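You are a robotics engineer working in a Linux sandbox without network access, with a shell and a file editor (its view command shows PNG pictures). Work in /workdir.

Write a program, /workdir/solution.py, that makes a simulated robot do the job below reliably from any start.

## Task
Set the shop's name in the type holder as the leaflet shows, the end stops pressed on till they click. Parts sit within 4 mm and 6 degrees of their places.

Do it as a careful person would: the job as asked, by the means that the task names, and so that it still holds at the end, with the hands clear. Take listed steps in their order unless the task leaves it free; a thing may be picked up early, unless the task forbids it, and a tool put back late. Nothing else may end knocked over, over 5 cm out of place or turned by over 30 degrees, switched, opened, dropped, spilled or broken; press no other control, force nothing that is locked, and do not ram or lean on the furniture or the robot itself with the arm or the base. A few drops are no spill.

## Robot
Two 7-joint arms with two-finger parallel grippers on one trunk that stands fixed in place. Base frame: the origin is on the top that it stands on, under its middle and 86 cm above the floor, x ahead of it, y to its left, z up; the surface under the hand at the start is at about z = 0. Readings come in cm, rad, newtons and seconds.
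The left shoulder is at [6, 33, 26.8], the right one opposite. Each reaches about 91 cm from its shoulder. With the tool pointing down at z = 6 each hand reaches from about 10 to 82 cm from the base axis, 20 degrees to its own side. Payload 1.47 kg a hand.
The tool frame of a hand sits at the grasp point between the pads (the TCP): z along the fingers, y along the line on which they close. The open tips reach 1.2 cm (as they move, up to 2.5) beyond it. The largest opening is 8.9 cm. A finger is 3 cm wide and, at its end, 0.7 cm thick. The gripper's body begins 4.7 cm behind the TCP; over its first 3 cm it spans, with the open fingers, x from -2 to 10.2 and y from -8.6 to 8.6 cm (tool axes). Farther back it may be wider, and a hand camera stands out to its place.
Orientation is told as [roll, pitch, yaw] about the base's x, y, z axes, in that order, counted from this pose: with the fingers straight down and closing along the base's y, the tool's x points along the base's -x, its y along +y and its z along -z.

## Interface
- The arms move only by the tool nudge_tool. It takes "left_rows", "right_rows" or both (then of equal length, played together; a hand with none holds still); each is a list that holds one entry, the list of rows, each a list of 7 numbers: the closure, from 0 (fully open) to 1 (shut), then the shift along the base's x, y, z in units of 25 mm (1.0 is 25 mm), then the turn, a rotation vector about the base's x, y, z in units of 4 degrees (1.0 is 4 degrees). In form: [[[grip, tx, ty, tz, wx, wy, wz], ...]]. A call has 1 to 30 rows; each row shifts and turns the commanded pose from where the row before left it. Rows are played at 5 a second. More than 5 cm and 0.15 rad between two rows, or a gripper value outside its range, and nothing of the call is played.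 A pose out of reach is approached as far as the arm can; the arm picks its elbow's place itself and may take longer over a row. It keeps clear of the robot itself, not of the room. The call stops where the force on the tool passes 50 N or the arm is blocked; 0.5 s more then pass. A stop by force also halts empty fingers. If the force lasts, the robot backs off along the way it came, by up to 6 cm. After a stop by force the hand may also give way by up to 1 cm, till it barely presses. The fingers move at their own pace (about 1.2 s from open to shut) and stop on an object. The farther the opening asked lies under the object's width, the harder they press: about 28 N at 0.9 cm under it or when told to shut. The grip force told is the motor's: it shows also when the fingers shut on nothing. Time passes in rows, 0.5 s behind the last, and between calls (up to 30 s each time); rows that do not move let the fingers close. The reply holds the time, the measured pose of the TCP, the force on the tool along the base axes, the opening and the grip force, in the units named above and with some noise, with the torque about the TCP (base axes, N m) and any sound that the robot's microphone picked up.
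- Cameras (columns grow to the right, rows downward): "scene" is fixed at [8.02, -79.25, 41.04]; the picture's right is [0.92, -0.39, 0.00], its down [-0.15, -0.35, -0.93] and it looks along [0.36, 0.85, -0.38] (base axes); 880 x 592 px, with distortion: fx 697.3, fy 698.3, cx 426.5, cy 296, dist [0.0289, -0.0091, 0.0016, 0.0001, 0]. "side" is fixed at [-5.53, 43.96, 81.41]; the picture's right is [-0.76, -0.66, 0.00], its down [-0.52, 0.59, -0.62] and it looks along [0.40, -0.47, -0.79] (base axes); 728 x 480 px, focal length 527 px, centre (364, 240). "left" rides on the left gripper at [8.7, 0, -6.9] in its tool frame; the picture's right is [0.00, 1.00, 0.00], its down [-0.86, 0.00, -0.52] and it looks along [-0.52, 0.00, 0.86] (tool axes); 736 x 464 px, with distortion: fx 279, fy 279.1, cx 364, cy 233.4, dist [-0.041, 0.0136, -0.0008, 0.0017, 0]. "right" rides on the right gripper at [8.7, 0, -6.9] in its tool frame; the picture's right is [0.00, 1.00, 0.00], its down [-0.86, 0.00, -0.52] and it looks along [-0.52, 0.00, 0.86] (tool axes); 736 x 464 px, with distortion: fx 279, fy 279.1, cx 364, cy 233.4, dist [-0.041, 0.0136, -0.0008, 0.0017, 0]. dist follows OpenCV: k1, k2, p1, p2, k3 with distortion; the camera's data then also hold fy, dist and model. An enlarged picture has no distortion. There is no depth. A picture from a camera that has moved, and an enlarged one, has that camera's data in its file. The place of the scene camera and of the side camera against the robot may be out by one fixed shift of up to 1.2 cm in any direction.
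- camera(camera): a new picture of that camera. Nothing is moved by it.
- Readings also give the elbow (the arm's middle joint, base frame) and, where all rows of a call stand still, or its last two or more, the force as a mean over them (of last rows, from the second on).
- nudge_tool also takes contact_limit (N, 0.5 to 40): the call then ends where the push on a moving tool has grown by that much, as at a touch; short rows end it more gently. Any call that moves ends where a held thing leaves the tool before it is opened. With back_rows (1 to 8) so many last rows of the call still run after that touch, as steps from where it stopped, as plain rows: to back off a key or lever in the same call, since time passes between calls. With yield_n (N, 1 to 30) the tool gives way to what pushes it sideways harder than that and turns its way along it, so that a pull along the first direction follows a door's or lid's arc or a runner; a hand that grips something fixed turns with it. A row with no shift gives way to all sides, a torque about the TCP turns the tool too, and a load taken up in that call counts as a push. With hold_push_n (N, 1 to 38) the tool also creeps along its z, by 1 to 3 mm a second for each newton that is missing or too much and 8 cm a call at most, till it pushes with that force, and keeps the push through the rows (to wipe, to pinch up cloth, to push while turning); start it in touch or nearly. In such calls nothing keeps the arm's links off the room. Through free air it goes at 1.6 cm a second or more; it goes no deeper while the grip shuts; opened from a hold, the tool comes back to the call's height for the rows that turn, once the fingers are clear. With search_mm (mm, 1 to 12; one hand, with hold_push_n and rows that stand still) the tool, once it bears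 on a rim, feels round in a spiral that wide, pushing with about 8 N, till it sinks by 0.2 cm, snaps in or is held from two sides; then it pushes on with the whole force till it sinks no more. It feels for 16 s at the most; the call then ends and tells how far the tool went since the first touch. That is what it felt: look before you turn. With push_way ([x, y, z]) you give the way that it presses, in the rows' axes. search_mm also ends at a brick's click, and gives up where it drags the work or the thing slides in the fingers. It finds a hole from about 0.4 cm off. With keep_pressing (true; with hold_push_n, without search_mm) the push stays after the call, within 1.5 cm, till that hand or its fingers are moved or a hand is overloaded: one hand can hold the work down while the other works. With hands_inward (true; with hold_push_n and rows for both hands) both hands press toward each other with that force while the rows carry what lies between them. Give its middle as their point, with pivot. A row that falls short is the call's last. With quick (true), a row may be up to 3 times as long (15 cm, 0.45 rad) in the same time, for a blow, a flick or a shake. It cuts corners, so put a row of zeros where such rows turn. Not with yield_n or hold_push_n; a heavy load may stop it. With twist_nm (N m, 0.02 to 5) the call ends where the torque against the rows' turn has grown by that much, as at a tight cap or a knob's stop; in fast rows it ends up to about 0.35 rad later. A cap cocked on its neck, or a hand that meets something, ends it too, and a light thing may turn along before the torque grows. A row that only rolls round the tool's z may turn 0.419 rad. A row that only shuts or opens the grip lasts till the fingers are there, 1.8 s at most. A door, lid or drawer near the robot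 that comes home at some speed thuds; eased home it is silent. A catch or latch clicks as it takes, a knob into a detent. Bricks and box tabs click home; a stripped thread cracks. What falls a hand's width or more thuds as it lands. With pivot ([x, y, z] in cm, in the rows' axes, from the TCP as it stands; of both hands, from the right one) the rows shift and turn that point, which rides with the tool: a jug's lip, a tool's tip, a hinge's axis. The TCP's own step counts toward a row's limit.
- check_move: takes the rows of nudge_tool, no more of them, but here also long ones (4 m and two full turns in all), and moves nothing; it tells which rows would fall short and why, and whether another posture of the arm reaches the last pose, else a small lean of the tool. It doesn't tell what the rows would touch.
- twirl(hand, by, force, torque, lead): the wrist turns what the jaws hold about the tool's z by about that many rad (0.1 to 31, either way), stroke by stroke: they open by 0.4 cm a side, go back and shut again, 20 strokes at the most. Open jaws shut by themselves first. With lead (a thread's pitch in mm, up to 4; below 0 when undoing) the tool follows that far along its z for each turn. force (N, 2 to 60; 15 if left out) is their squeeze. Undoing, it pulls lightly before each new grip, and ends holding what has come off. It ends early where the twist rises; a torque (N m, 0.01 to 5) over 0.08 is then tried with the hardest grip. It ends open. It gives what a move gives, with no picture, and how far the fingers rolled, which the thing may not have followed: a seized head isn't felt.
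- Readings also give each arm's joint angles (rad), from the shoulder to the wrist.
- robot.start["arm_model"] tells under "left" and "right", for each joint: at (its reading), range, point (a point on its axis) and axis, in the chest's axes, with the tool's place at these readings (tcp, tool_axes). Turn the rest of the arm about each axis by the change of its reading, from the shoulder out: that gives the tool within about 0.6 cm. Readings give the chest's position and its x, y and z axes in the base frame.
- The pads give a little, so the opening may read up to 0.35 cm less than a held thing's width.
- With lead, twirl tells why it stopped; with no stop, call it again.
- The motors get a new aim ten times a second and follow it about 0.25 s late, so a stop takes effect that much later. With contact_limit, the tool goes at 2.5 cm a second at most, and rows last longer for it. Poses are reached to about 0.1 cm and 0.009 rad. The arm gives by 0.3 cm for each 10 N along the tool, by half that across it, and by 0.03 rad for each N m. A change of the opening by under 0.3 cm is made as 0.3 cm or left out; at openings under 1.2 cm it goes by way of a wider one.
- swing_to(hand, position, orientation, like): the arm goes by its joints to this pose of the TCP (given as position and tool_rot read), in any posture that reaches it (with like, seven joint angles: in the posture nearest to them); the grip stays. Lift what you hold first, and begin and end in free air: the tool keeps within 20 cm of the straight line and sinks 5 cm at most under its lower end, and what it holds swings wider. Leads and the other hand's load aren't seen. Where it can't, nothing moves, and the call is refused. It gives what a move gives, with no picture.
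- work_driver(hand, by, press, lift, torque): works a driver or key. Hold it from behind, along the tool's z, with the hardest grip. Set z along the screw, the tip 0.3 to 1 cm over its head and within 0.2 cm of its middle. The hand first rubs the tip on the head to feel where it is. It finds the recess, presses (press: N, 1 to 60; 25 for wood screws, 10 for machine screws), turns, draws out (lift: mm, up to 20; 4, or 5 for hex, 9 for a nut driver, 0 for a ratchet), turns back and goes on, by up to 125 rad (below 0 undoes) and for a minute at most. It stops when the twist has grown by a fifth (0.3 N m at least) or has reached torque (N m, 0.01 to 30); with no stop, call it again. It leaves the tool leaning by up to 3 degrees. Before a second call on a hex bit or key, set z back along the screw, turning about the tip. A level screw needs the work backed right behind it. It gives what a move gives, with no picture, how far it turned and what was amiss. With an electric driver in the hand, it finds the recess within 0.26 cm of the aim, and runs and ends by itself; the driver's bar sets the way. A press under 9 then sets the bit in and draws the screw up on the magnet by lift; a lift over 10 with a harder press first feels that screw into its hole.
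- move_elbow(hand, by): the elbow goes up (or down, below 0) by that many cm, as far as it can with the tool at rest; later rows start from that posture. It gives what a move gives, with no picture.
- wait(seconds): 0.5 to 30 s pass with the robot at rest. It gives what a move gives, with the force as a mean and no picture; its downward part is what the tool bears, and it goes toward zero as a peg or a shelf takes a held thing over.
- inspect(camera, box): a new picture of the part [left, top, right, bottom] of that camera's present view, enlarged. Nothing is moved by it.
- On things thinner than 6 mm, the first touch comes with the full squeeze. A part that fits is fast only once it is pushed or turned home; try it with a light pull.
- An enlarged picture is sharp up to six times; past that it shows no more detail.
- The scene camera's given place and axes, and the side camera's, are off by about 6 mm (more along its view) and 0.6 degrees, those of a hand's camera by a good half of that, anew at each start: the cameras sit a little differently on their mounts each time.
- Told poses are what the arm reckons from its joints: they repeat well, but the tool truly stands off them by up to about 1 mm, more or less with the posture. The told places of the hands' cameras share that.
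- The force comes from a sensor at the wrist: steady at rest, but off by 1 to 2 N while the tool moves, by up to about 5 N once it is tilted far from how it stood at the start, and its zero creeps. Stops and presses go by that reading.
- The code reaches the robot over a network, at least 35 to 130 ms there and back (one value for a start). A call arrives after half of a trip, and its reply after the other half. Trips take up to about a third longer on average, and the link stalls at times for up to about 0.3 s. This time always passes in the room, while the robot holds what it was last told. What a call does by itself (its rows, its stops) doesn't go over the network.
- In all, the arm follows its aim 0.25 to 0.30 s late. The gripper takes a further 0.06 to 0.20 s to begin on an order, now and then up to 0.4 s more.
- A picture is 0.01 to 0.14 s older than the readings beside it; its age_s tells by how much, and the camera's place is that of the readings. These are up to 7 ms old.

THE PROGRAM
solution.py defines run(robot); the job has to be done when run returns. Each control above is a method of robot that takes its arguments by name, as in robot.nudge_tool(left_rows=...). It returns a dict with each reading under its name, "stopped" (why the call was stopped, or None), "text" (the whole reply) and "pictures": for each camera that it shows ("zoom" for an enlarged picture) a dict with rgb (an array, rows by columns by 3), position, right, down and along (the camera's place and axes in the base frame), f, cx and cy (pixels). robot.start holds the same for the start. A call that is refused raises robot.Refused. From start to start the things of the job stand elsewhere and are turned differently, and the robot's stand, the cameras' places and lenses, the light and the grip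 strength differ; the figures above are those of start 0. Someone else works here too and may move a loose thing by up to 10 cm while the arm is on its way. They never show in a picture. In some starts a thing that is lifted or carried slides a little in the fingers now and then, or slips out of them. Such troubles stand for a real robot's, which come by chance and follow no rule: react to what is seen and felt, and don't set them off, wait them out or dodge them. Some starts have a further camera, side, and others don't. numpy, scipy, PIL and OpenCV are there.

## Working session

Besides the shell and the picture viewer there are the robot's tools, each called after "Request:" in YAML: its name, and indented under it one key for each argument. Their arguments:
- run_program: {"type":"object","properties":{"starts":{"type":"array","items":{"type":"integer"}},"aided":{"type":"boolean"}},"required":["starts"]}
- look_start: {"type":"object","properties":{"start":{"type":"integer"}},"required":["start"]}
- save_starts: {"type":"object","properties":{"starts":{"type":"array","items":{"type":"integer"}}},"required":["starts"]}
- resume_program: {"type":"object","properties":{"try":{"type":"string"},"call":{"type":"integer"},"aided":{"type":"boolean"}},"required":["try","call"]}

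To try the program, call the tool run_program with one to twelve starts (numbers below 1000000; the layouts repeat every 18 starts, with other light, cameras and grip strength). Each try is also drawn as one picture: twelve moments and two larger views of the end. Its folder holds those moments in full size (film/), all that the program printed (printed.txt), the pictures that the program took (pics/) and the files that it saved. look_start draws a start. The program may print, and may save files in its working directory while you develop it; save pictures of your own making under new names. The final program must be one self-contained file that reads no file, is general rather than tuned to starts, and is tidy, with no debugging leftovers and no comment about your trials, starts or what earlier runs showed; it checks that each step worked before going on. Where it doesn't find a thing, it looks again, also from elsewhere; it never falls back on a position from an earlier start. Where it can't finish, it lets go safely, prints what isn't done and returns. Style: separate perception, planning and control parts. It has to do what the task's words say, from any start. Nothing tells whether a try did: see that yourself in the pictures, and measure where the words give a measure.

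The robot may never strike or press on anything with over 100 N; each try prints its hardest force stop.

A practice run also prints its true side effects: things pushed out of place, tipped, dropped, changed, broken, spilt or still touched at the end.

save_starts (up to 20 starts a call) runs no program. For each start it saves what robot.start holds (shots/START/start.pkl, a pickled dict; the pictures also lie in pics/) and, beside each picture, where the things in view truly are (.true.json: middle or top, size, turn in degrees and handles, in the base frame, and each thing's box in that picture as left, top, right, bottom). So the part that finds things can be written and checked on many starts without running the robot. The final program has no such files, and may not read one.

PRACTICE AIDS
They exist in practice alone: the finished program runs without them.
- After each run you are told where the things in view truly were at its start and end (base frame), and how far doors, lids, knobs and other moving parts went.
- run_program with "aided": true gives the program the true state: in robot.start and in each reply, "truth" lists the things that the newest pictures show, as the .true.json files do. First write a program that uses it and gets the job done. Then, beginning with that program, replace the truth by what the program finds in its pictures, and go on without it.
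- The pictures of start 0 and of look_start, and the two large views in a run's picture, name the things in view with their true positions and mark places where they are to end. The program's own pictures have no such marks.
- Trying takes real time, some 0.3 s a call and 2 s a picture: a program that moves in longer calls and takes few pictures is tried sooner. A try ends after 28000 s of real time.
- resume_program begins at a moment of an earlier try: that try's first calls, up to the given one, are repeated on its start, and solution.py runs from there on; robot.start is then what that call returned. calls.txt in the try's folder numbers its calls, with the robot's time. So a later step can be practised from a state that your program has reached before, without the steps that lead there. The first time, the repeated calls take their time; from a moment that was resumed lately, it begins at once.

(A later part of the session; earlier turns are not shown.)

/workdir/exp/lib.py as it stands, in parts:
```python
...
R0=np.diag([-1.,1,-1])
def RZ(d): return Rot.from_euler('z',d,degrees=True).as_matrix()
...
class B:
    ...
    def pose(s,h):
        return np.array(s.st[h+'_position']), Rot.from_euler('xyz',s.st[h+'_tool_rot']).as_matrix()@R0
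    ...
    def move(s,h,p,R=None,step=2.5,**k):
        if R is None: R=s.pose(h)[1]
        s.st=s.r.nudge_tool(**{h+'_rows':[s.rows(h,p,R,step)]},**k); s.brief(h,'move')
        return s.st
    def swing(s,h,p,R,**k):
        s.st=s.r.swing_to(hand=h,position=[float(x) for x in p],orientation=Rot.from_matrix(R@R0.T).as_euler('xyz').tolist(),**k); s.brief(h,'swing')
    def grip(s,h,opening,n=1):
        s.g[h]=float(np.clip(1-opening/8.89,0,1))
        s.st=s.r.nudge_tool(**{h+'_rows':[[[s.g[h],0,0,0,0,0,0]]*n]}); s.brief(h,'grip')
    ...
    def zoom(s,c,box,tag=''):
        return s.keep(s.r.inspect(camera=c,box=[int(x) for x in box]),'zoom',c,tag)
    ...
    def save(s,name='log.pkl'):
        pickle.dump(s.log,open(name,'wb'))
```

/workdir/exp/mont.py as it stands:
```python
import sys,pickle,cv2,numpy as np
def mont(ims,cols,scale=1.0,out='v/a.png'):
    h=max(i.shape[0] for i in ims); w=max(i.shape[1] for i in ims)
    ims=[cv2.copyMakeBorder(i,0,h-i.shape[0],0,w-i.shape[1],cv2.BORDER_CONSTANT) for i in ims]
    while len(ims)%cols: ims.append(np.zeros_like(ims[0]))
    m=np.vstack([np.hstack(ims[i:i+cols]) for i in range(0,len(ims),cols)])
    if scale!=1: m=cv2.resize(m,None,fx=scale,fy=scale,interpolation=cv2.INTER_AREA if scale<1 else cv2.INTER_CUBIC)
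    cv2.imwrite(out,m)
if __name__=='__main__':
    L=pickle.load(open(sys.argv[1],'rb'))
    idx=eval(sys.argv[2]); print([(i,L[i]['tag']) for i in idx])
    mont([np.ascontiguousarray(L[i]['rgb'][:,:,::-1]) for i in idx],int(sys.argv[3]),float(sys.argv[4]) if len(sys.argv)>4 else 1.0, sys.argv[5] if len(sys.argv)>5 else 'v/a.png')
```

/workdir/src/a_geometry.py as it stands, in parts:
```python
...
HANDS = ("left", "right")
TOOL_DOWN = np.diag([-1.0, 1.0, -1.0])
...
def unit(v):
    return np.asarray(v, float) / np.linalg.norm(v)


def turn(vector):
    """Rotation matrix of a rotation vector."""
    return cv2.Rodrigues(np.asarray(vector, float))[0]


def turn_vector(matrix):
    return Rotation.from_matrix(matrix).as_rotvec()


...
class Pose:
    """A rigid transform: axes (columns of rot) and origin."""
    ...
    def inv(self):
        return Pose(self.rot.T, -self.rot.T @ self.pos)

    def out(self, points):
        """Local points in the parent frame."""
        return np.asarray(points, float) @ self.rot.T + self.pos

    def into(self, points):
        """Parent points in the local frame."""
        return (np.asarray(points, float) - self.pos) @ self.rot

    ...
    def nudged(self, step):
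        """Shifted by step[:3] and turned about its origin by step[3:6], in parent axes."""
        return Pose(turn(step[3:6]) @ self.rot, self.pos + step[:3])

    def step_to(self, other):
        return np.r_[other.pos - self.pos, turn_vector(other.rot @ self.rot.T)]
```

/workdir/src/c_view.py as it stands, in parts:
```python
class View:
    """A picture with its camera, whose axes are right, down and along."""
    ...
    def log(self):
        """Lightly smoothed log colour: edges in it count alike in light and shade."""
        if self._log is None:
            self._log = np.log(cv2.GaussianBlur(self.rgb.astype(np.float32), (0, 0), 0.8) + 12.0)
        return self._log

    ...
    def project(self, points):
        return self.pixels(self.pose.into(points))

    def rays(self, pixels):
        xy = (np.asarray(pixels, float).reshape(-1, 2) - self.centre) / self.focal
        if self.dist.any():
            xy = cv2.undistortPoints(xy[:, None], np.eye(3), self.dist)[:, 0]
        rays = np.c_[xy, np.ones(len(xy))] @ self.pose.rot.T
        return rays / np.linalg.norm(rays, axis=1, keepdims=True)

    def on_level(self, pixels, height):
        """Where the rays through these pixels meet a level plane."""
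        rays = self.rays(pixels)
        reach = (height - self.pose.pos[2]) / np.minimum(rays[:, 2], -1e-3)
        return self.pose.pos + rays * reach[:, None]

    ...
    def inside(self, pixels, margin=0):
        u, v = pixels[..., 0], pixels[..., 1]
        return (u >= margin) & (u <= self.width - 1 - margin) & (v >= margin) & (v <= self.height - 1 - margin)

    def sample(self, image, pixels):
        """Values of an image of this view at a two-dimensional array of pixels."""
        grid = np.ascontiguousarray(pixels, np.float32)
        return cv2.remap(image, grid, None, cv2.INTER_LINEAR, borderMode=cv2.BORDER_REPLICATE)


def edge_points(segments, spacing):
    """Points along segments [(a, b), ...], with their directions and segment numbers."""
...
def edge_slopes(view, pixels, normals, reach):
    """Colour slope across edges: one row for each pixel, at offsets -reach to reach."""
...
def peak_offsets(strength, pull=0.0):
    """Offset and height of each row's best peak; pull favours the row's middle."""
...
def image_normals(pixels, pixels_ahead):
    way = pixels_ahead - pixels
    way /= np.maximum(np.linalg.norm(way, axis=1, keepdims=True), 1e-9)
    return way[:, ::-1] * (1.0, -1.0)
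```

```bash
cd /workdir; cat > exp/m.py <<'E'
import pickle,sys,glob
exec(open('src/a_geometry.py').read()+open('src/c_view.py').read())
def toolpose(st,h): return Pose(Rotation.from_euler('xyz',st[h+'_tool_rot']).as_matrix()@TOOL_DOWN,st[h+'_position'])
N=np.array([[0,-.8563,-.5164],[1,0,0],[0,-.5164,.8563]])
def fk(m,q):
    T=Pose()
    for a,p,ax,x in zip(m['at'],m['point'],m['axis'],q):
        R=turn(unit(ax)*(x-a)); T=T@Pose(R,p-R@p)
    return Pose(None,(0,0,26.8))@T@Pose(np.array(m['tool_axes']).T,m['tcp'])
A=[];Bq=[]
for s in range(0,18):
    d=pickle.load(open(f'shots/{s}/start.pkl','rb'))
    for h in HANDS:
        M=d['arm_model'][h]
        T=fk(M,M['at']); m=T.inv()@View(d['pictures'][h]).pose
        q=np.radians(np.round(np.degrees(d[h+'_joint angles']),1))
        A.append(np.r_[m.pos,np.degrees(turn_vector(m.rot@N.T))])
        e=fk(M,q).step_to(toolpose(d,h)); Bq.append(np.r_[e[:3],np.degrees(e[3:])])
print('model tcp->cam',np.mean(A,0).round(3),np.std(A,0).round(3))
print('fk(q)->told',np.mean(Bq,0).round(3),np.std(Bq,0).round(3))
d=pickle.load(open(f'shots/8/start.pkl','rb'))
L=pickle.load(open('runs/005_start8/log.pkl','rb'))
for p in L[::2]:
    h=p['cam'];q=np.radians(np.round(np.degrees(p['state'][h+'_joint angles']),1))
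    e=fk(d['arm_model'][h],q).step_to(toolpose(p['state'],h)); print(e[:3].round(3),np.degrees(e[3:]).round(2))
for h in HANDS:
    M=d['arm_model'][h]; T=Pose(); print(h)
    for a,p,ax in zip(M['at'],M['point'],M['axis']):
        print(T.out(p).round(2),(T.rot@ax).round(3)); R=turn(unit(ax)*(-a)); T=T@Pose(R,p-R@p)
    t=fk(M,np.zeros(7)); print(t.pos.round(2),t.rot.round(3))
E
python3 exp/m.py
```

```text
model tcp->cam [ 8.674e+00  0.000e+00 -6.891e+00  0.000e+00 -3.900e-02  1.000e-03] [0.054 0.049 0.029 0.042 0.04  0.05 ]
fk(q)->told [ 0.003  0.011 -0.003 -0.003 -0.01  -0.001] [0.027 0.027 0.03  0.044 0.052 0.054]
[0.038 0.007 0.025] [ 0.07 -0.01 -0.04]
[-0.031  0.041 -0.036] [ 0.08  0.09 -0.01]
[0.038 0.007 0.025] [ 0.07 -0.01 -0.04]
[-0.018  0.012  0.014] [-0.01  0.08  0.08]
[ 0.009 -0.026  0.014] [-0.01 -0.12 -0.03]
[ 0.009 -0.026  0.014] [-0.01 -0.12 -0.03]
[-0.019 -0.004 -0.017] [0.03 0.07 0.04]
[-0.046  0.021 -0.029] [0.03 0.02 0.06]
left
[ 6. 33.  0.] [ 0.  0. -1.]
[ 6. 33.  0.] [0. 1. 0.]
[ 6.01 33.   29.3 ] [ 0. -0. -1.]
[11.25 33.   29.3 ] [ 0.  1. -0.]
[ 3.5  33.01 63.55] [ 0. -0. -1.]
[ 3.5  33.01 63.55] [ 0.  1. -0.]
[-4.1  33.   73.25] [ 0. -0. -1.]
[ -4.1   33.01 115.03] [[-1. -0. -0.]
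 [ 0. -1.  0.]
 [-0.  0.  1.]]
right
[  6. -33.   0.] [0. 0. 1.]
[  6. -33.   0.] [-0.  1.  0.]
[  6.01 -33.    29.3 ] [ 0. -0.  1.]
[ 11.25 -32.99  29.3 ] [-0.  1.  0.]
[  3.5  -33.    63.56] [ 0. -0.  1.]
[  3.5  -33.    63.56] [-0.  1.  0.]
[ -4.1  -33.    73.26] [-0.  0.  1.]
[ -4.11 -33.   115.04] [[-1. -0. -0.]
 [ 0. -1.  0.]
 [-0.  0.  1.]]
```

```bash
cd /workdir; cat >> src/c_view.py <<'E'


def gauss_newton(residual, x, prior, spread, soft, rounds=3):
    """Robust least squares; x is held near prior with the given spread."""
    x = np.array(x, float)
    stiffness = np.diag(1.0 / np.asarray(spread, float) ** 2)
    for _ in range(rounds):
        r = residual(x)
        jac = np.column_stack([(residual(x + step) - r) / 1e-4 for step in np.eye(len(x)) * 1e-4])
        weight = 1.0 / (1.0 + (r / soft) ** 2) / soft ** 2
        x -= np.linalg.solve(jac.T @ (jac * weight[:, None]) + stiffness,
                             jac.T @ (weight * r) + stiffness @ (x - prior))
    return x


def fit_edges(views, outline, x, spread, reaches, strength, floor):
    """Moves the parameters x till a model's edges lie on those of the pictures.

    outline(x, k) gives the edge points for view k in its camera's frame, their directions and
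    whether each is in sight. strength(slopes, k) rates a colour slope as an edge. Returns x and
    the share of points that ended on an edge.
    """
    prior, share = np.array(x, float), 0.0
    for reach in reaches:
        found, in_sight = [], 0
        for k, view in enumerate(views):
            points, ways, seen = outline(x, k)
            pixels = view.pixels(points)
            normals = image_normals(pixels, view.pixels(points + 0.01 * ways))
            offsets, height = peak_offsets(strength(edge_slopes(view, pixels, normals, reach), k), 0.7)
            seen = seen & view.inside(pixels, 3) & (points[:, 2] > 1.0)
            good = seen & (height > floor)
            in_sight += seen.sum()
            found.append((good, normals[good], (pixels + offsets[:, None] * normals)[good]))

        def residual(trial):
            return np.concatenate([np.sum((views[k].pixels(outline(trial, k)[0][good]) - at) * normals, 1)
                                   for k, (good, normals, at) in enumerate(found)])

        if sum(len(f[1]) for f in found) < 8:
            return np.array(x, float), 0.0
        x = gauss_newton(residual, x, prior, spread, max(0.8, reach / 4))
        share = np.sum(np.abs(residual(x)) < 2.0) / in_sight
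    return x, share


def fit_mount_error(views, openings):
    """How a hand's camera sits off its told place, from pictures of the empty fingers."""
    models = []
    for opening in openings:
        tip, half = finger_tip(opening), opening / 2
        segments = np.array([((1.556, half + 0.685, tip - 0.5), (1.556, half + 0.685, tip - 1.4)),
                             ((1.456, half + 0.55, tip - 0.11), (1.456, half + 0.3, tip - 0.11)),
                             ((1.1, half, tip - 0.1), (-1.1, half, tip - 0.1)),
                             ((-1.5, half, tip - 0.6), (-1.5, half, tip - 2.8))])
        segments[0] = segments[0, ::-1]
        mirrored = segments[:, ::-1] * (1, -1, 1)
        models.append(edge_points(np.vstack([segments, mirrored]), 0.08)[:2])

    def outline(x, k):
        camera = CAMERA_MOUNT @ Pose().nudged(x)
        points, ways = models[k]
        return camera.into(points), ways @ camera.rot, np.ones(len(points), bool)

    x, share = fit_edges(views, outline, np.zeros(6), [0.3] * 3 + [0.007] * 3, (75, 50, 25, 12, 6, 4, 4),
                         lambda slopes, k: -slopes.mean(2), 0.06)
    return Pose().nudged(x), share
E
cat > src/b_facts.py <<'E'


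CAMERA_MOUNT = Pose([[0.0, -0.8563, -0.5164], [1.0, 0.0, 0.0], [0.0, -0.5164, 0.8563]], (8.675, 0.0, -6.89))
FULL_OPENING = 8.89


def finger_tip(opening):
    """How far the tips reach beyond the TCP; the fingers swing on 5.5 cm links."""
    return 5.5 * math.sqrt(1 - ((opening / 2 - 0.9) / 5.5) ** 2) - 3.004
E
cat > exp/base.py <<'E'
import pickle,sys,glob,time,json
for f in sorted(glob.glob('/workdir/src/[a-y]_*.py')): exec(compile(open(f).read(),f,'exec'))
sys.path.insert(0,'/workdir/exp')
from mont import mont
np.set_printoptions(precision=3,suppress=True,linewidth=170)
def toolpose(st,h): return Pose(Rotation.from_euler('xyz',st[h+'_tool_rot']).as_matrix()@TOOL_DOWN,st[h+'_position'])
def drawsegs(im,v,S,col=(0,0,255)):
    for a,b in S:
        p=v.project(np.array([a,b])); cv2.line(im,tuple((p[0]*16).astype(int)),tuple((p[1]*16).astype(int)),col,1,cv2.LINE_AA,4)
def bgr(v): return np.ascontiguousarray(v.rgb[:,:,::-1])
E
cat > exp/m.py <<'E'
exec(open('exp/base.py').read())
for s in (8,16):
    L=pickle.load(open(f'runs/005_start{s}/log.pkl','rb'))
    for h in HANDS:
        G=[(View(p),p['state'][h+'_opening']) for p in L if p['cam']==h and p['tag'][0]=='f']
        for sub in ([0,1,2,3,4,5],[0,1,5],[0,1,4]):
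            t=time.time();E,sh=fit_mount_error([G[i][0] for i in sub],[G[i][1] for i in sub])
            print(s,h,sub,CAMERA_MOUNT.rot@E.pos,np.degrees(CAMERA_MOUNT.rot@turn_vector(E.rot)),round(sh,2),round(time.time()-t,2))
E
python3 exp/m.py
```

```text
8 left [0, 1, 2, 3, 4, 5] [ 0.328  0.166 -0.049] [-0.356 -0.082 -0.135] 0.99 0.08
8 left [0, 1, 5] [ 0.34   0.169 -0.035] [-0.347 -0.17  -0.122] 0.99 0.03
8 left [0, 1, 4] [ 0.315  0.167 -0.073] [-0.356  0.05  -0.129] 0.99 0.03
8 right [0, 1, 2, 3, 4, 5] [-0.143  0.215  0.089] [ 0.162 -0.157 -0.385] 0.99 0.07
8 right [0, 1, 5] [-0.124  0.214  0.109] [ 0.163 -0.297 -0.392] 0.99 0.03
8 right [0, 1, 4] [-0.15   0.217  0.07 ] [ 0.17  -0.06  -0.382] 0.99 0.03
16 left [0, 1, 2, 3, 4, 5] [-0.445 -0.162 -0.173] [-0.24  -0.262 -0.115] 1.0 0.07
16 left [0, 1, 5] [-0.458 -0.161 -0.199] [-0.236 -0.113 -0.107] 0.99 0.03
16 left [0, 1, 4] [-0.433 -0.161 -0.161] [-0.237 -0.351 -0.109] 1.0 0.03
16 right [0, 1, 2, 3, 4, 5] [-0.241  0.227 -0.152] [ 0.39  -0.446 -0.066] 0.99 0.07
16 right [0, 1, 5] [-0.26   0.226 -0.184] [ 0.39  -0.254 -0.071] 0.99 0.03
16 right [0, 1, 4] [-0.233  0.229 -0.144] [ 0.398 -0.504 -0.059] 1.0 0.03
```

```bash
cd /workdir; cat > exp/m.py <<'E'
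exec(open('exp/base.py').read())
L=pickle.load(open('runs/004_start17/log.pkl','rb'))
E,sh=fit_mount_error([View(L[i]) for i in (0,1,3)],[L[i]['state']['right_opening'] for i in (0,1,3)]); print(E.pos,np.degrees(turn_vector(E.rot)),sh)
V={i:View(L[i],E) for i in range(4,16)}
def tri(obs):
    A=np.zeros((3,3));b=np.zeros(3)
    for i,px in obs:
        d=V[i].rays([px])[0]; M=np.eye(3)-np.outer(d,d); A+=M; b+=M@V[i].pose.pos
    P=np.linalg.solve(A,b); return P,[(V[i].project(P)-px).round(1) for i,px in obs]
print('pin+',tri([(4,(403.5,196.5)),(7,(398,254)),(15,(1370-736,1748-1392))]))
print('pin-',tri([(11,(1103-736,1115-928)),(13,(364,1732-1392)),(15,(838-736,1749-1392))]))
print('corner',tri([(4,(1350-736,893-464)),(7,(573,1303-928))]))
print('rail corner',tri([(4,(1352-736,812-464)),(7,(568,1267-928))]))
print('rail corner',tri([(4,(1356-736,762-464)),(7,(571,1241-928))]))
print('rail corner',tri([(4,(1390-736,547-464)),(7,(592,1105-928))]))
print('rail corner',tri([(4,(1395-736,488-464)),(7,(595,1071-928))]))
for z in (2.2,): print(V[13].on_level([(176,1530-1392),(548,1526-1392)],z))
for z in (3.0,): print(V[13].on_level([(250,1570-1392),(292,1570-1392),(433,1568-1392),(474,1568-1392)],z))
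print(V[13].on_level([(200,1489-1392),(526,1486-1392)],0))
ims=[]
for i in (11,13,4,7):
    p=V[i]; ims.append(bgr(p))
a=cv2.resize(ims[1][120:380,160:560],None,fx=2,fy=2,interpolation=cv2.INTER_CUBIC)
b=cv2.resize(ims[0][60:320,160:600],None,fx=2,fy=2,interpolation=cv2.INTER_CUBIC)
mont([a,b],2)
E
python3 exp/m.py
```

```text
[ 0.132 -0.039  0.27 ] [-0.1   -0.137  0.154] 0.9974358974358974
pin+ (array([31.094,  8.436,  3.124]), [array([-0.4,  2.3]), array([-0.6, -1.9]), array([0.5, 0.4])])
pin- (array([31.017, -8.408,  3.202]), [array([ 1.3, -4.1]), array([ 1.6, -1.2]), array([2. , 1.1])])
corner (array([34.078, 11.715,  2.14 ]), [array([0.1, 0. ]), array([-0.1, -0. ])])
rail corner (array([32.827, 11.339,  2.898]), [array([-1.1, -0.1]), array([0.9, 0.1])])
rail corner (array([32.197, 11.255,  3.107]), [array([0., 0.]), array([-0., -0.])])
rail corner (array([29.952, 11.339,  2.928]), [array([-0.7,  0. ]), array([0.5, 0.1])])
rail corner (array([29.42 , 11.299,  2.953]), [array([-0.1,  0. ]), array([0.1, 0. ])])
[[ 34.034 -11.671   2.2  ]
 [ 28.073 -11.692   2.2  ]]
[[ 32.775 -11.326   3.   ]
 [ 32.126 -11.321   3.   ]
 [ 29.952 -11.338   3.   ]
 [ 29.321 -11.333   3.   ]]
[[ 34.045 -11.588   0.   ]
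 [ 28.057 -11.597   0.   ]]
```

View /workdir/v/a.png

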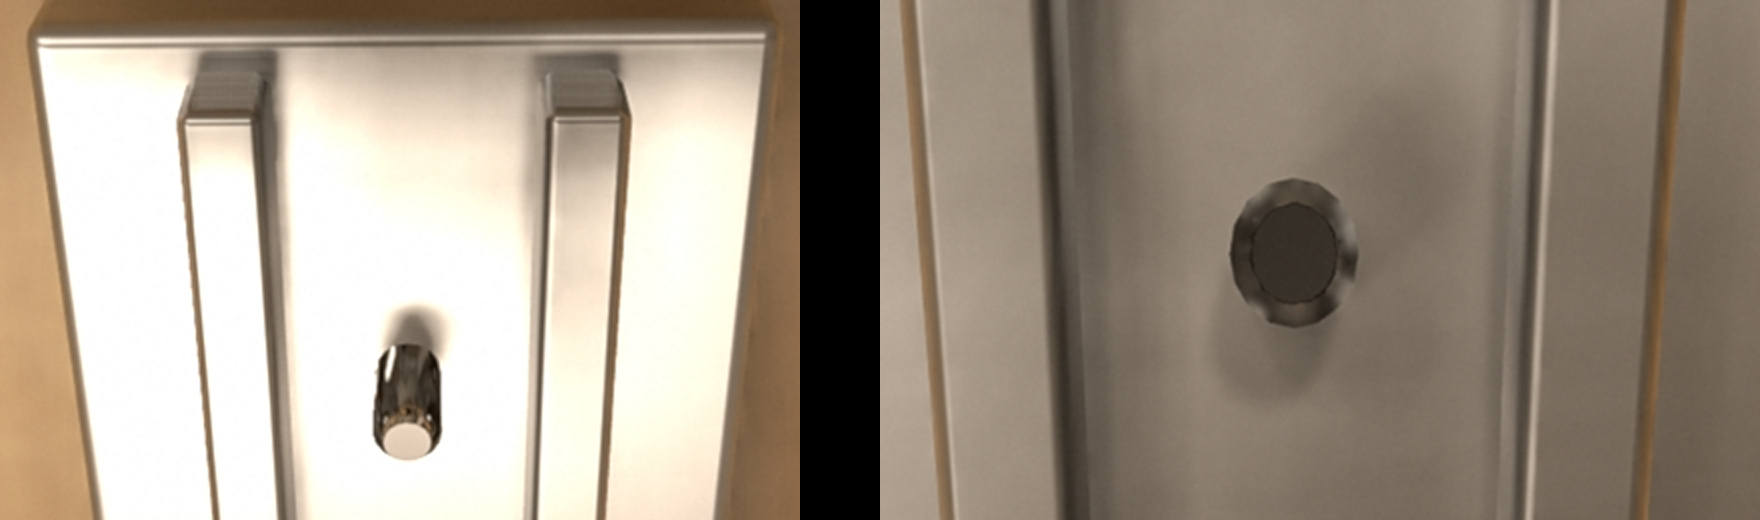

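```bash
cd /workdir
cat >> src/b_facts.py <<'E'


HOLDER_HALF = np.array([11.7, 3.0])
HOLDER_FLOOR = 2.2
RAIL_TOP = 3.0
PIN_X = 8.42
PIN_TOP = 3.2
E
cat > src/e_holder.py <<'E'


def flat_pose(x, y, angle, z=0.0):
    return Pose(yaw(angle), (x, y, z))


def heading(pose):
    return math.atan2(pose.rot[1, 0], pose.rot[0, 0])


def rectangle(half, z):
    """The four sides of a level rectangle, counter-clockwise from above."""
    a, b = half
    corners = np.array([(-a, -b, z), (a, -b, z), (a, b, z), (-a, b, z)])
    return np.stack([corners, np.roll(corners, -1, 0)], 1)


def fit_holder(views, guess, slack, hidden=None):
    """The holder's pose from the outline of its steel top against the wood."""
    points, ways, _ = edge_points(rectangle(HOLDER_HALF - 0.04, HOLDER_FLOOR - 0.02), 0.12)
    seen = [np.ones(len(points), bool) if hidden is None else ~hidden(view, guess.out(points)) for view in views]

    def outline(x, k):
        pose = views[k].pose.inv() @ flat_pose(*x)
        return pose.out(points), ways @ pose.rot.T, seen[k]

    scale = max(view.scale(guess.pos) for view in views)
    reaches = [int(max(4, slack * scale * k)) for k in (1.0, 0.6, 0.3, 0.1)] + [4]
    x, share = fit_edges(views, outline, [*guess.pos[:2], heading(guess), 0.0], [slack, slack, slack / 6, 0.03],
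                         reaches, lambda slopes, k: slopes[..., 2] - slopes[..., 0], 0.02)
    return flat_pose(*x), share
E
cat > exp/m.py <<'E'
exec(open('exp/base.py').read())
L=pickle.load(open('runs/004_start17/log.pkl','rb'))
E,sh=fit_mount_error([View(L[i]) for i in (0,1,3)],[L[i]['state']['right_opening'] for i in (0,1,3)])
for mode in (0,1):
  V={i:View(L[i],E) for i in range(0,16)}
  if mode:
    for i in V: V[i].pose=toolpose(L[i]['state'],'right')@CAMERA_MOUNT@E
  for sub in ([0],[4],[6],[7],[9],[10],[12],[13],[14],[4,5,6,7,8,9],[10,12,13]):
    P,sh=fit_holder([V[i] for i in sub],flat_pose(31.2,.2,-1.56),.6); print(mode,sub,P.pos,round(np.degrees(heading(P)),2),round(sh,2))
E
python3 exp/m.py
```

```text
0 [0] [31.203 -0.133  0.145] -90.02 1.0
0 [4] [31.093  0.    -0.   ] -90.16 0.85
0 [6] [31.142 -0.069  0.   ] -89.97 1.0
0 [7] [30.961 -0.126  0.208] -89.8 0.95
0 [9] [30.943 -0.002  0.213] -89.97 0.98
0 [10] [31.041  0.041  0.143] -89.99 0.98
0 [12] [31.049 -0.143  0.131] -89.92 0.95
0 [13] [31.047 -0.159  0.11 ] -90.0 0.99
0 [14] [30.976 -0.054  0.067] -89.95 0.94
0 [4, 5, 6, 7, 8, 9] [31.125 -0.071 -0.033] -89.92 0.92
0 [10, 12, 13] [31.044 -0.167  0.143] -89.97 0.97
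1 [0] [31.163 -0.046  0.138] -90.0 1.0
1 [4] [31.114  0.098 -0.   ] -90.16 0.86
1 [6] [31.098  0.015  0.   ] -89.92 1.0
1 [7] [30.91  -0.034  0.149] -89.83 0.95
1 [9] [30.886  0.083  0.186] -89.89 0.98
1 [10] [30.923  0.013  0.125] -89.91 0.98
1 [12] [30.984 -0.085  0.104] -89.84 0.96
1 [13] [30.984 -0.095  0.08 ] -89.91 0.99
1 [14] [30.921  0.026  0.044] -90.07 0.94
1 [4, 5, 6, 7, 8, 9] [31.081  0.039 -0.103] -89.85 0.7
1 [10, 12, 13] [30.958 -0.101  0.107] -89.77 0.95
```

```bash
cd /workdir; cat > exp/m.py <<'E'
exec(open('exp/base.py').read())
L=pickle.load(open('runs/004_start17/log.pkl','rb'))
E,sh=fit_mount_error([View(L[i]) for i in (0,1,3)],[L[i]['state']['right_opening'] for i in (0,1,3)])
V=[View(L[i],E) for i in range(4,16)]
pts,ways,_=edge_points(rectangle((1,1),0),.02)
def outline(x,k):
    pose=V[k].pose.inv()@flat_pose(*x[:4]); return pose.out(pts*[x[4],x[5],0]),ways@pose.rot.T,np.ones(len(pts),bool)
for nm,st in (('chroma',lambda s,k:s[...,2]-s[...,0]),('blue',lambda s,k:s[...,2])):
    x,sh=fit_edges(V,outline,[31,0,-1.57,2.2,11.7,3],[.3,.3,.1,.3,.3,.3],(20,10,6,4,4),st,.02); print(nm,x,sh)
# rectified cross-section
ims=[]
H=flat_pose(*x[:3])
for i,z in ((6,3.0),(8,3.0),(9,3.0),(7,3.0)):
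    v=V[i]; xs=np.linspace(7,12.2,260); ys=np.linspace(-3.5,3.5,701)
    if i==6: xs=np.linspace(0,5.2,260)
    g=np.stack(np.broadcast_arrays(xs[:,None],ys[None],z),-1)
    im=v.sample(bgr(v),v.project(H.out(g)))
    for y in (-3.1,-1.7,-1.1,1.1,1.7,3.1): cv2.line(im,(int(round(350+y*100)),0),(int(round(350+y*100)),40),(0,0,255))
    ims.append(im)
mont(ims,2)
E
python3 exp/m.py
```

```text
chroma [31.058 -0.039 -1.57   2.142 11.705  3.03 ] 0.8046908315565032
blue [31.023 -0.042 -1.57   2.193 11.624  3.013] 0.8275714895433205
```

View /workdir/v/a.png

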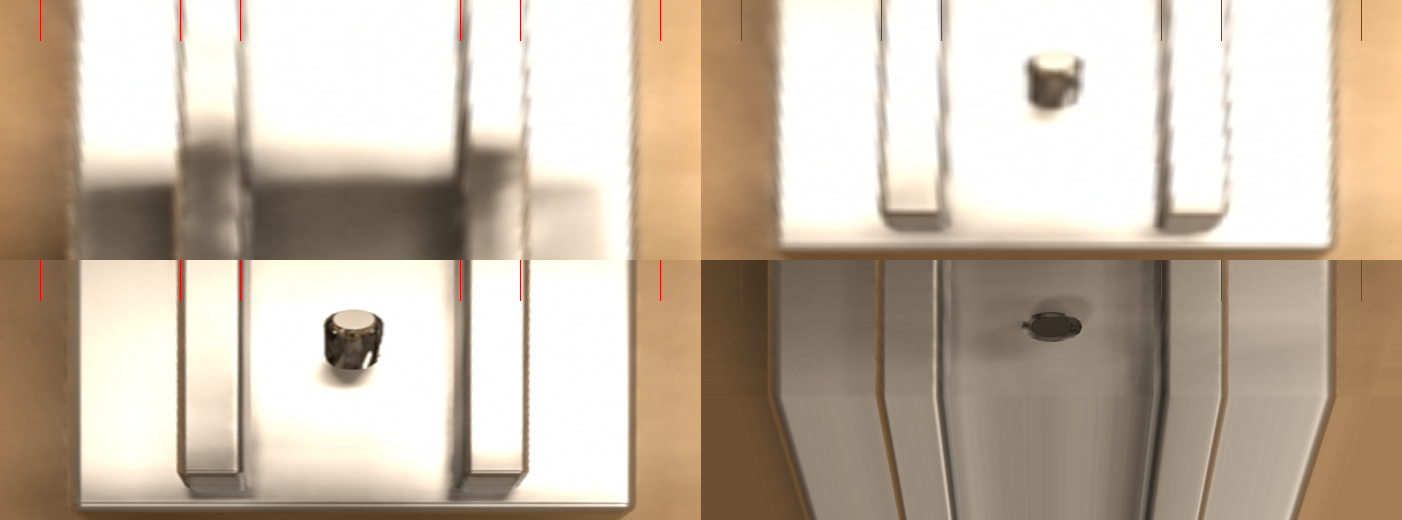

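```bash
cd /workdir; sed -i 's/^HOLDER_HALF = .*/HOLDER_HALF = np.array([11.68, 3.03])/' src/b_facts.py; sed -i 's/rectangle(HOLDER_HALF - 0.04, HOLDER_FLOOR - 0.02)/rectangle(HOLDER_HALF, HOLDER_FLOOR - 0.05)/' src/e_holder.py
cat >> exp/lib.py <<'E'
LOG=[]
_print=print
def print(*a,**k):
    with open('out.txt','a') as f: _print(*a,**k,file=f)
def calib(b,h):
    V=[];O=[]
    b.grip(h,8.89)
    for box in ([131,255,315,371],[413,255,597,371]):
        V.append(View(b.zoom(h,box,'f'))); O.append(b.st[h+'_opening'])
    b.grip(h,3.0); V.append(View(b.zoom(h,[272,250,456,366],'f'))); O.append(b.st[h+'_opening'])
    E,sh=fit_mount_error(V,O); print('calib',E.pos,sh); return E
def truetool(p): return View(p).pose@CAMERA_MOUNT.inv()
def short(b,h,H,tag):
    r=b.st; p,R=b.pose(h)
    print(tag,'pos_h',H.into(p).round(3),'rot',np.round(r[h+'_tool_rot'],3),'F_h',(H.rot.T@r[h+'_wrist_force']).round(1),'T',(H.rot.T@r[h+'_wrist_torque']).round(2),'open',r[h+'_opening'],r['stopped'],{k:v for k,v in r.items() if not k.startswith(('left','right','chest')) and k not in('t','text','stopped','pictures','truth')})
def step(b,h,d,n=1,still=0,**k):
    rows=[[b.g[h],*(np.array(d)/n/2.5),0,0,0]]*n+[[b.g[h],0,0,0,0,0,0]]*still
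    b.st=b.r.nudge_tool(**{h+'_rows':[rows]},**k)
E
cat > exp/e4.py <<'E'
def run(robot):
    b=B(robot); h='right'
    b.move('left',[35,42,30],R0); b.move(h,[34,-38,14],R0); E=calib(b,h)
    b.move(h,[30.3,-18.6,10],RZ(1)@R0); b.move(h,[30.3,-18.6,4.45],RZ(1)@R0); b.grip(h,1.6,2); b.zoom(h,[272,220,456,336],'held')
    b.move(h,[30.3,-18.6,10]); R=RZ(-90)@R0
    b.swing(h,[31,-8.42,8],R)
    H=flat_pose(31,0,-math.pi/2)
    p=b.zoom(h,[180,100,548,332],'hover'); H,sh=fit_holder([View(p,E)],H,.4); print('holder',H.pos,heading(H),sh); H=flat_pose(*H.pos[:2],heading(H))
    R=H.rot@R0
    b.move(h,H.out([8.42,0,7.0]),R); short(b,h,H,'hover')
    p=b.zoom(h,[272,220,456,336],'hover2'); print('true',H.into(truetool(p).pos))
    for i in range(14):
        step(b,h,[0,0,-.1],1,2); short(b,h,H,f'down{i}')
        if b.st[h+'_wrist_force'][2]>12: break
    b.zoom(h,[272,220,456,336],'on')
    b.st=robot.nudge_tool(right_rows=[[[b.g[h],0,0,0,0,0,0]]*10],hold_push_n=15); short(b,h,H,'push15'); print(b.st['text'][-300:])
    b.st=robot.nudge_tool(right_rows=[[[b.g[h],0,0,0,0,0,0]]*10],hold_push_n=35); short(b,h,H,'push35'); print(b.st['text'][-300:])
    b.zoom(h,[272,220,456,336],'pushed')
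    b.grip(h,3.0); step(b,h,[0,0,4],2); b.zoom(h,[272,180,456,296],'released')
    b.swing(h,[25.6,-17.2,10],RZ(8)@R0); b.move(h,[25.6,-17.2,4.6],RZ(8)@R0); b.grip(h,1.6,2); b.move(h,[25.6,-17.2,10])
    b.swing(h,H.out([5,0,8]),R);  b.move(h,H.out([5,0,7.0]),R); short(b,h,H,'hover')
    p=b.zoom(h,[180,100,548,332],'hover'); H2,sh=fit_holder([View(p,E)],H,.2); print('holder',H2.pos,heading(H2),sh,'true',H2.into(truetool(p).pos))
    b.zoom(h,[272,220,456,336],'held')
    for i in range(14):
        step(b,h,[0,0,-.1],1,2); short(b,h,H,f'down{i}')
        if b.st[h+'_wrist_force'][2]>6: break
    step(b,h,[0,0,.3],1,2); short(b,h,H,'up')
    for sg,n in ((1,5),(-1,10),(1,5)):
        for i in range(n):
            step(b,h,H.rot@[0,.03*sg,0],1,3); short(b,h,H,f'y{sg}')
    for i in range(25):
        step(b,h,H.rot@[.1,0,0],1,3); short(b,h,H,f'x')
        if (H.rot.T@b.st[h+'_wrist_force'])[0]<-5: break
    b.zoom(h,[272,220,456,336],'against')
    b.grip(h,3.0); step(b,h,[0,0,4],2); b.zoom(h,[272,180,456,296],'released')
    b.save()
E
cat src/[a-y]_*.py exp/lib.py exp/e4.py > solution.py
```

```text
(no output)
```

Request:
run_program:
  starts: [17]

```text
start 17: the program ran to its end; ended at 119 s after 91 calls; force stops 0; side effects: none; picture: runs/006_start17/film.png
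truly, at the start (base frame, cm): type holder middle [31.0, 0.0, 1.7], turned -90.0 degrees; diamond type middle [37.5, 36.7, 1.2], turned 8.0 degrees; letter l type middle [22.3, -39.5, 0.7], turned -56.0 degrees; letter e type middle [33.4, 34.5, 2.2], turned -85.0 degrees; letter v type middle [22.5, 23.6, 0.9], turned -158.0 degrees; letter a type middle [38.1, -27.2, 1.0], turned -157.0 degrees; letter r type middle [36.4, 23.1, 2.4], turned 152.0 degrees; letter r type middle [25.6, -17.2, 2.2], turned 8.0 degrees; letter o type middle [28.8, 34.9, 2.2], turned -172.0 degrees; diamond type middle [21.7, -28.9, 1.2], turned 74.0 degrees; end stop middle [23.1, 34.7, 1.4], turned 106.0 degrees; end stop middle [30.3, -18.6, 2.0], turned 1.0 degrees; letter t type middle [33.9, 29.2, 2.2], turned -85.0 degrees; type tray middle [31.3, 26.2, 0.7], turned -85.0 degrees; leaflet middle [64.6, -6.4, 13.3], turned -82.0 degrees; letter n type middle [32.0, -28.9, 2.2], turned -89.0 degrees
truly, at the end (base frame, cm): type holder middle [31.0, 0.0, 1.7], turned -90.0 degrees; diamond type middle [37.5, 36.7, 1.2], turned 8.0 degrees; letter l type middle [22.3, -39.5, 0.7], turned -56.0 degrees; letter e type middle [33.4, 34.5, 2.2], turned -85.0 degrees; letter v type middle [22.5, 23.6, 0.9], turned -158.0 degrees; letter a type middle [38.1, -27.2, 1.0], turned -157.0 degrees; letter r type middle [36.4, 23.1, 2.4], turned 152.0 degrees; letter r type middle [31.0, -6.0, 3.4], turned -90.0 degrees; letter o type middle [28.8, 34.9, 2.2], turned -172.0 degrees; diamond type middle [21.7, -28.9, 1.2], turned 74.0 degrees; end stop middle [23.1, 34.7, 1.4], turned 106.0 degrees; end stop middle [31.0, -8.5, 3.3], turned -88.0 degrees; type board middle [29.2, -26.2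, 0.7], turned -89.0 degrees; letter n type middle [32.0, -28.9, 2.2], turned -89.0 degrees; letter t type middle [33.9, 29.2, 2.2], turned -85.0 degrees; leaflet middle [64.6, -6.4, 13.3], turned -82.0 degrees
```

```bash
cd /workdir; grep -vE '^(move|swing)' runs/006_start17/out.txt | sed -E "s/ None \{\}//; s/right \[.*F \[/F [/; s/ q \[.*STOP//; s/  +/ /g" | cut -c1-170; python3 exp/mont.py runs/006_start17/log.pkl "[4,6,7,8,10,11,12,13]" 4 0.5
```

```text
grip t 7.1 F [-0.1, -0.1, 0.2] T [0.01, -0.02, 0.0] open 8.88 0.1
grip t 9.2 F [-0.1, -0.1, 0.2] T [0.01, -0.01, 0.0] open 3.0 0.0
calib [ 0.13880309 -0.01207275 0.19902155] 1.0
grip t 15.1 F [0.1, -0.2, 0.4] T [0.01, 0.01, 0.0] open 2.08 16.7
holder [30.97645782 -0.18002274 -0.08217114] -1.5711886724389525 0.7894736842105263
hover pos_h [ 8.36 -0.023 7.05 ] rot [-0.005 -0.007 -1.571] F_h [ 0.1 0.1 -0.3] T [-0.01 0.02 0.01] open 2.08
true [8.42903554e+00 3.14571767e-03 7.08948958e+00]
down0 pos_h [ 8.38 -0.073 6.87 ] rot [-0.005 -0.007 -1.571] F_h [-0. 0.2 -0.4] T [-0.04 -0. 0. ] open 2.08
down1 pos_h [ 8.37 -0.063 6.87 ] rot [-0.005 -0.007 -1.571] F_h [ 0.3 0.1 -0.3] T [-0.01 0.05 0.01] open 2.08
down2 pos_h [ 8.39 -0.063 6.75 ] rot [-0.005 -0.007 -1.571] F_h [ 0.1 0.1 -0.3] T [-0.01 0.02 0. ] open 2.08
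down3 pos_h [ 8.37 -0.053 6.67 ] rot [-0.004 -0.007 -1.571] F_h [0. 0. 0.9] T [0.03 0.04 0.01] open 2.08
down4 pos_h [ 8.37 -0.053 6.67 ] rot [-0.005 -0.007 -1.571] F_h [ 0.6 -0.6 3.2] T [-0.01 0.01 0.01] open 2.08
down5 pos_h [ 8.38 -0.053 6.67 ] rot [-0.003 -0.005 -1.569] F_h [-0.7 -1.8 5. ] T [-0.05 0.03 0.01] open 2.08
down6 pos_h [ 8.37 -0.053 6.67 ] rot [-0.005 -0.007 -1.571] F_h [ 2.3 -2.3 8.2] T [-0.07 -0.01 0.01] open 2.08
down7 pos_h [ 8.37 -0.043 6.67 ] rot [-0.005 -0.006 -1.569] F_h [ 1.3 -3.7 10.3] T [-0.08 0.03 0.01] open 2.08
down8 pos_h [ 8.36 -0.043 6.67 ] rot [-0.005 -0.009 -1.571] F_h [ 3.8 -3.9 13.6] T [-0.13 -0.07 0.01] open 2.08
push15 pos_h [ 8.36 -0.033 6.67 ] rot [-0.005 -0.005 -1.569] F_h [ 2.8 -5.2 15.5] T [-0.16 -0.01 0.02] open 2.08

right_gripper_force: 16.5
right_joint angles: [0.604, -0.08, 0.176, 2.665, 0.026, 0.564, -0.817]
right_elbow: [7.8, -30.7, 56.4]
right joints allow a turn about the tool's z of: [3.84, -2.269]
chest position: [-0.01, 0.02, 26.8]
chest axes: [[1.0, 0.0, 0.0002], [0.0, 1.0, 0.0], [-0.0002, 0.0, 1.0]]
push35 pos_h [8.2 0.047 5.51 ] rot [-0.002 -0.002 -1.569] F_h [ 8.9 -12.8 38. ] T [ 0.18 0.06 -0.12] open 2.08

right_gripper_force: 16.6
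right_joint angles: [0.599, -0.042, 0.18, 2.672, 0.016, 0.513, -0.806]
right_elbow: [8.7, -30.0, 56.3]
right joints allow a turn about the tool's z of: [3.84, -2.269]
chest position: [-0.02, 0.02, 26.8]
chest axes: [[1.0, 0.0, 0.0004], [0.0, 1.0, 0.0], [-0.0004, 0.0, 1.0]]
grip t 38.9 F [-0.1, 0.0, 0.1] T [0.01, -0.01, 0.01] open 2.95 0.1
grip t 45.8 F [0.1, -0.1, 0.5] T [0.01, 0.03, 0.01] open 2.08 16.5
hover pos_h [5.06 0.036 7.03 ] rot [ 0. -0.005 -1.569] F_h [ 0.2 -0.2 -0.2] T [0.03 0.03 0.01] open 2.08
holder [30.97349515 -0.18001644 -0.07251296] -1.5721269039238153 0.7954545454545454 true [5.12046272 0.04685152 7.18097114]
down0 pos_h [5.05 0.046 6.93 ] rot [ 0. -0.005 -1.569] F_h [ 0.3 0.1 -0.3] T [-0. 0.06 0. ] open 2.08
down1 pos_h [5.05 0.046 6.89 ] rot [ 0. -0.005 -1.569] F_h [ 0.2 0.1 -0.3] T [-0. 0.04 0.01] open 2.08
down2 pos_h [5.05 0.026 6.75 ] rot [ 0. -0.005 -1.569] F_h [ 0. 0. -0.6] T [-0. 0.01 0. ] open 2.08
down3 pos_h [5.05 0.036 6.64 ] rot [ 0. -0.005 -1.569] F_h [ 0.2 0.2 -0.5] T [-0.03 0.04 0.01] open 2.08
down4 pos_h [5.05 0.036 6.5 ] rot [ 0. -0.005 -1.569] F_h [ 0.2 0. -0.5] T [0.01 0.03 0. ] open 2.08
down5 pos_h [5.04 0.046 6.48 ] rot [ 0. -0.005 -1.569] F_h [-0. 0.1 -0.5] T [-0.01 0.01 0. ] open 2.08
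down6 pos_h [5.06 0.046 6.34 ] rot [ 0. -0.005 -1.569] F_h [ 0.1 0. -0.6] T [0.01 0.03 0. ] open 2.08
down7 pos_h [5.04 0.036 6.22 ] rot [ 0. -0.005 -1.569] F_h [ 0. -0.1 -0.3] T [0.02 0. 0.01] open 2.08
down8 pos_h [5.03 0.016 6.11 ] rot [ 0. -0.005 -1.569] F_h [ 0.1 -0.1 -0.5] T [0.03 0.02 0.01] open 2.08
down9 pos_h [5.02 0.026 6.11 ] rot [ 0. -0.005 -1.569] F_h [-0.1 -0. -0.5] T [ 0.01 -0.01 0. ] open 2.08
down10 pos_h [5.03 0.016 5.98 ] rot [ 0. -0.005 -1.569] F_h [ 0. -0.1 -0.4] T [0.02 0.01 0.01] open 2.08
down11 pos_h [5.04 0.026 5.84 ] rot [ 0. -0.005 -1.569] F_h [ 0. 0. -0.4] T [0. 0. 0.] open 2.08
down12 pos_h [5.01 0.036 5.79 ] rot [ 0. -0.004 -1.569] F_h [-0.1 -0.1 1.3] T [0.04 0.06 0. ] open 2.08
down13 pos_h [5.01 0.036 5.79 ] rot [ 0. -0.005 -1.569] F_h [ 0.5 -0.5 3.5] T [0.02 0.04 0. ] open 2.08
up pos_h [ 5.03e+00 -4.00e-03 5.93e+00] rot [ 0. -0.005 -1.569] F_h [ 0.1 0. -0.7] T [0.01 0.02 0. ] open 2.08
y1 pos_h [5.03 0.036 5.89 ] rot [-0.003 -0.005 -1.569] F_h [-0.2 -2.4 -0.7] T [-0.05 0.03 0.02] open 2.08
y1 pos_h [5.03 0.036 5.89 ] rot [-0.003 -0.005 -1.569] F_h [-0.1 -2.7 -0.5] T [-0.05 0.03 0.02] open 2.08
y1 pos_h [5.04 0.046 5.91 ] rot [-0.005 -0.005 -1.569] F_h [-0.4 -3.2 -1.4] T [-0.08 0.02 0. ] open 2.08
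y1 pos_h [5.04 0.046 5.91 ] rot [-0.005 -0.005 -1.569] F_h [-0.2 -3.1 -1.4] T [-0.1 0.03 0. ] open 2.08
y1 pos_h [5.05 0.046 5.92 ] rot [-0.005 -0.005 -1.569] F_h [-0.3 -3.2 -1.3] T [-0.08 0.02 0.01] open 2.08
y-1 pos_h [5.05 0.046 5.92 ] rot [-0.005 -0.005 -1.569] F_h [-0.4 -3.1 -1.1] T [-0.1 -0.01 0.01] open 2.08
y-1 pos_h [5.05 0.046 5.92 ] rot [-0.005 -0.005 -1.569] F_h [-0.1 -3.3 -1.2] T [-0.07 0.03 0.01] open 2.08
y-1 pos_h [5.05 0.046 5.92 ] rot [-0.005 -0.005 -1.569] F_h [-0.1 -3.4 -1.1] T [-0.06 0.03 0. ] open 2.08
y-1 pos_h [5.05 0.046 5.92 ] rot [-0.003 -0.005 -1.569] F_h [-0.1 -3.2 -1.1] T [-0.08 0.02 0.01] open 2.08
y-1 pos_h [5.05 0.036 5.91 ] rot [-0.002 -0.005 -1.569] F_h [ 0.1 -0.9 -0.5] T [0.01 0.01 0.01] open 2.08
y-1 pos_h [5.05 0.036 5.9 ] rot [-0.002 -0.005 -1.569] F_h [ 0. -0.5 -0.6] T [0.01 0.01 0.01] open 2.08
y-1 pos_h [5.05 0.036 5.9 ] rot [-0.002 -0.005 -1.569] F_h [ 0. -0.5 -0.5] T [0.01 0.01 0.01] open 2.08
y-1 pos_h [ 5.05 -0.054 5.98 ] rot [ 0. -0.005 -1.569] F_h [ 0.2 0.7 -0.2] T [0.06 0. 0.02] open 2.08
y-1 pos_h [ 5.05 -0.054 5.98 ] rot [ 0. -0.005 -1.569] F_h [ 0.1 0.9 -0.4] T [ 0.04 -0.02 0.01] open 2.08
y-1 pos_h [ 5.05 -0.054 5.98 ] rot [ 0. -0.005 -1.569] F_h [ 0.1 0.8 -0.3] T [ 0.05 -0.01 0.01] open 2.08
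y1 pos_h [ 5.05 -0.054 5.98 ] rot [ 0. -0.005 -1.569] F_h [ 0.1 0.9 -0.2] T [0.06 0.01 0.02] open 2.08
y1 pos_h [ 5.05 -0.054 5.98 ] rot [ 0. -0.005 -1.569] F_h [ 0.1 0.9 -0.4] T [0.06 0.01 0.01] open 2.08
y1 pos_h [ 5.05 -0.054 5.98 ] rot [ 0. -0.005 -1.569] F_h [-0. 0.8 -0.3] T [0.06 0. 0.01] open 2.08
y1 pos_h [5.06 0.036 5.95 ] rot [-0.002 -0.005 -1.569] F_h [-0.1 -0.7 -0.7] T [0.01 0. 0.01] open 2.08
y1 pos_h [5.06 0.036 5.95 ] rot [-0.002 -0.005 -1.569] F_h [ 0.1 -0.7 -0.7] T [-0.03 0.01 0. ] open 2.08
x pos_h [5.06 0.036 5.95 ] rot [-0.002 -0.005 -1.569] F_h [ 0.2 -0.7 -0.6] T [-0.03 0.01 0. ] open 2.08
x pos_h [5.18 0.046 5.93 ] rot [ 0. -0.005 -1.569] F_h [ 0.2 -0.1 -0.5] T [-0.02 0.03 0. ] open 2.08
x pos_h [5.27 0.026 5.91 ] rot [ 0. -0.005 -1.569] F_h [ 0. -0.2 -0.5] T [0.02 0. 0. ] open 2.08
x pos_h [5.47 0.036 5.96 ] rot [ 0. -0.005 -1.569] F_h [ 0. 0. -0.5] T [0.01 0. 0. ] open 2.08
x pos_h [5.54 0.026 5.95 ] rot [ 0. -0.005 -1.569] F_h [-0.1 -0. -0.6] T [0. 0. 0.] open 2.08
x pos_h [5.54 0.026 5.95 ] rot [ 0. -0.005 -1.569] F_h [-0.2 -0.1 -0.4] T [ 0.02 -0.02 0. ] open 2.08
x pos_h [5.66 0.066 5.91 ] rot [ 0. -0.005 -1.569] F_h [ 0.1 0.1 -0.4] T [-0.01 0.01 0. ] open 2.08
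x pos_h [5.8 0.026 5.9 ] rot [ 0. -0.005 -1.569] F_h [-0. 0.1 -0.7] T [-0.01 0.01 0. ] open 2.08
x pos_h [5.86 0.026 6. ] rot [ 0. -0.005 -1.569] F_h [-1.1 -0.1 -0.2] T [ 0.01 0.02 -0.01] open 2.08
x pos_h [5.88 0.026 6.01 ] rot [ 0. -0.002 -1.569] F_h [-2.7 -0.2 -0.3] T [-0.01 0.08 -0.03] open 2.08
x pos_h [5.9 0.026 6.02 ] rot [ 0. 0. -1.569] F_h [-4.9 -0.6 -1.2] T [ 0.01 0.14 -0.05] open 2.08
x pos_h [5.9 0.026 6.03 ] rot [ 0. 0.002 -1.569] F_h [-6.4 -1.5 0.2] T [-0.03 0.14 -0.07] open 2.08
grip t 117.5 F [-0.2, 0.1, 0.1] T [-0.01, -0.02, 0.0] open 3.04 0.0Traceback (most recent call last):
  File "/workdir/exp/mont.py", line 11, in <module>
    idx=eval(sys.argv[2]); print([(i,L[i]['tag']) for i in idx])
                                     ~^^^
IndexError: list index out of range
```

View /workdir/v/a.png

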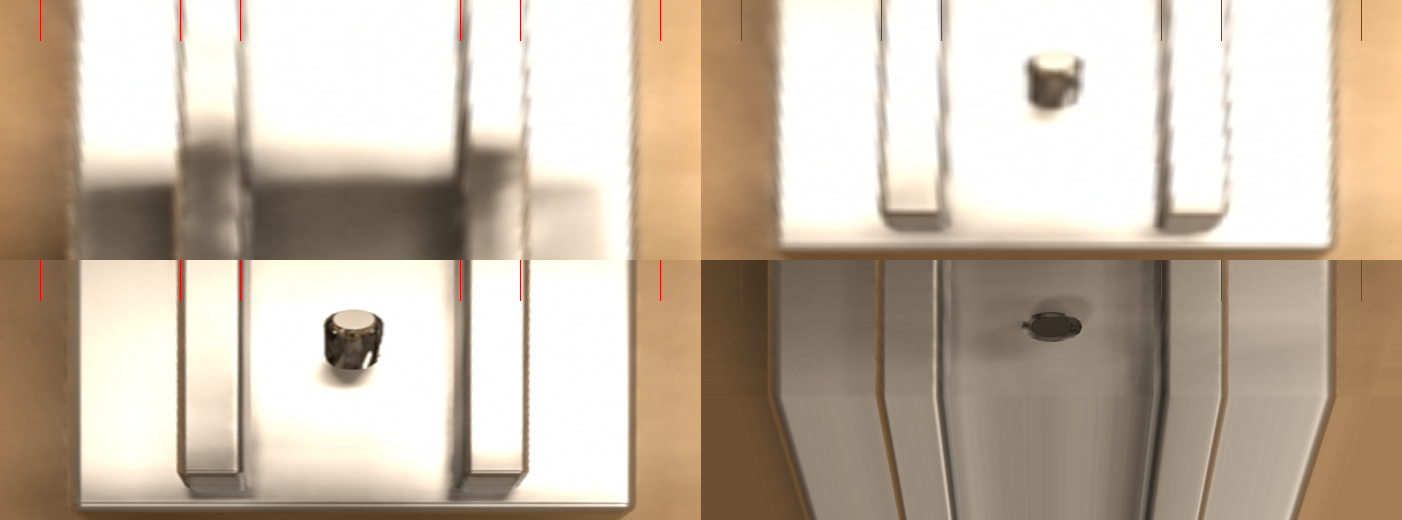

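```bash
cd /workdir; python3 exp/mont.py runs/006_start17/log.pkl "[4,5,6,7,8,10,11,12]" 4 0.55; grep -i -E "sound|click|heard" runs/006_start17/out.txt | head
```

```text
[(4, 'hover'), (5, 'hover2'), (6, 'on'), (7, 'pushed'), (8, 'released'), (10, 'held'), (11, 'against'), (12, 'released')]
```

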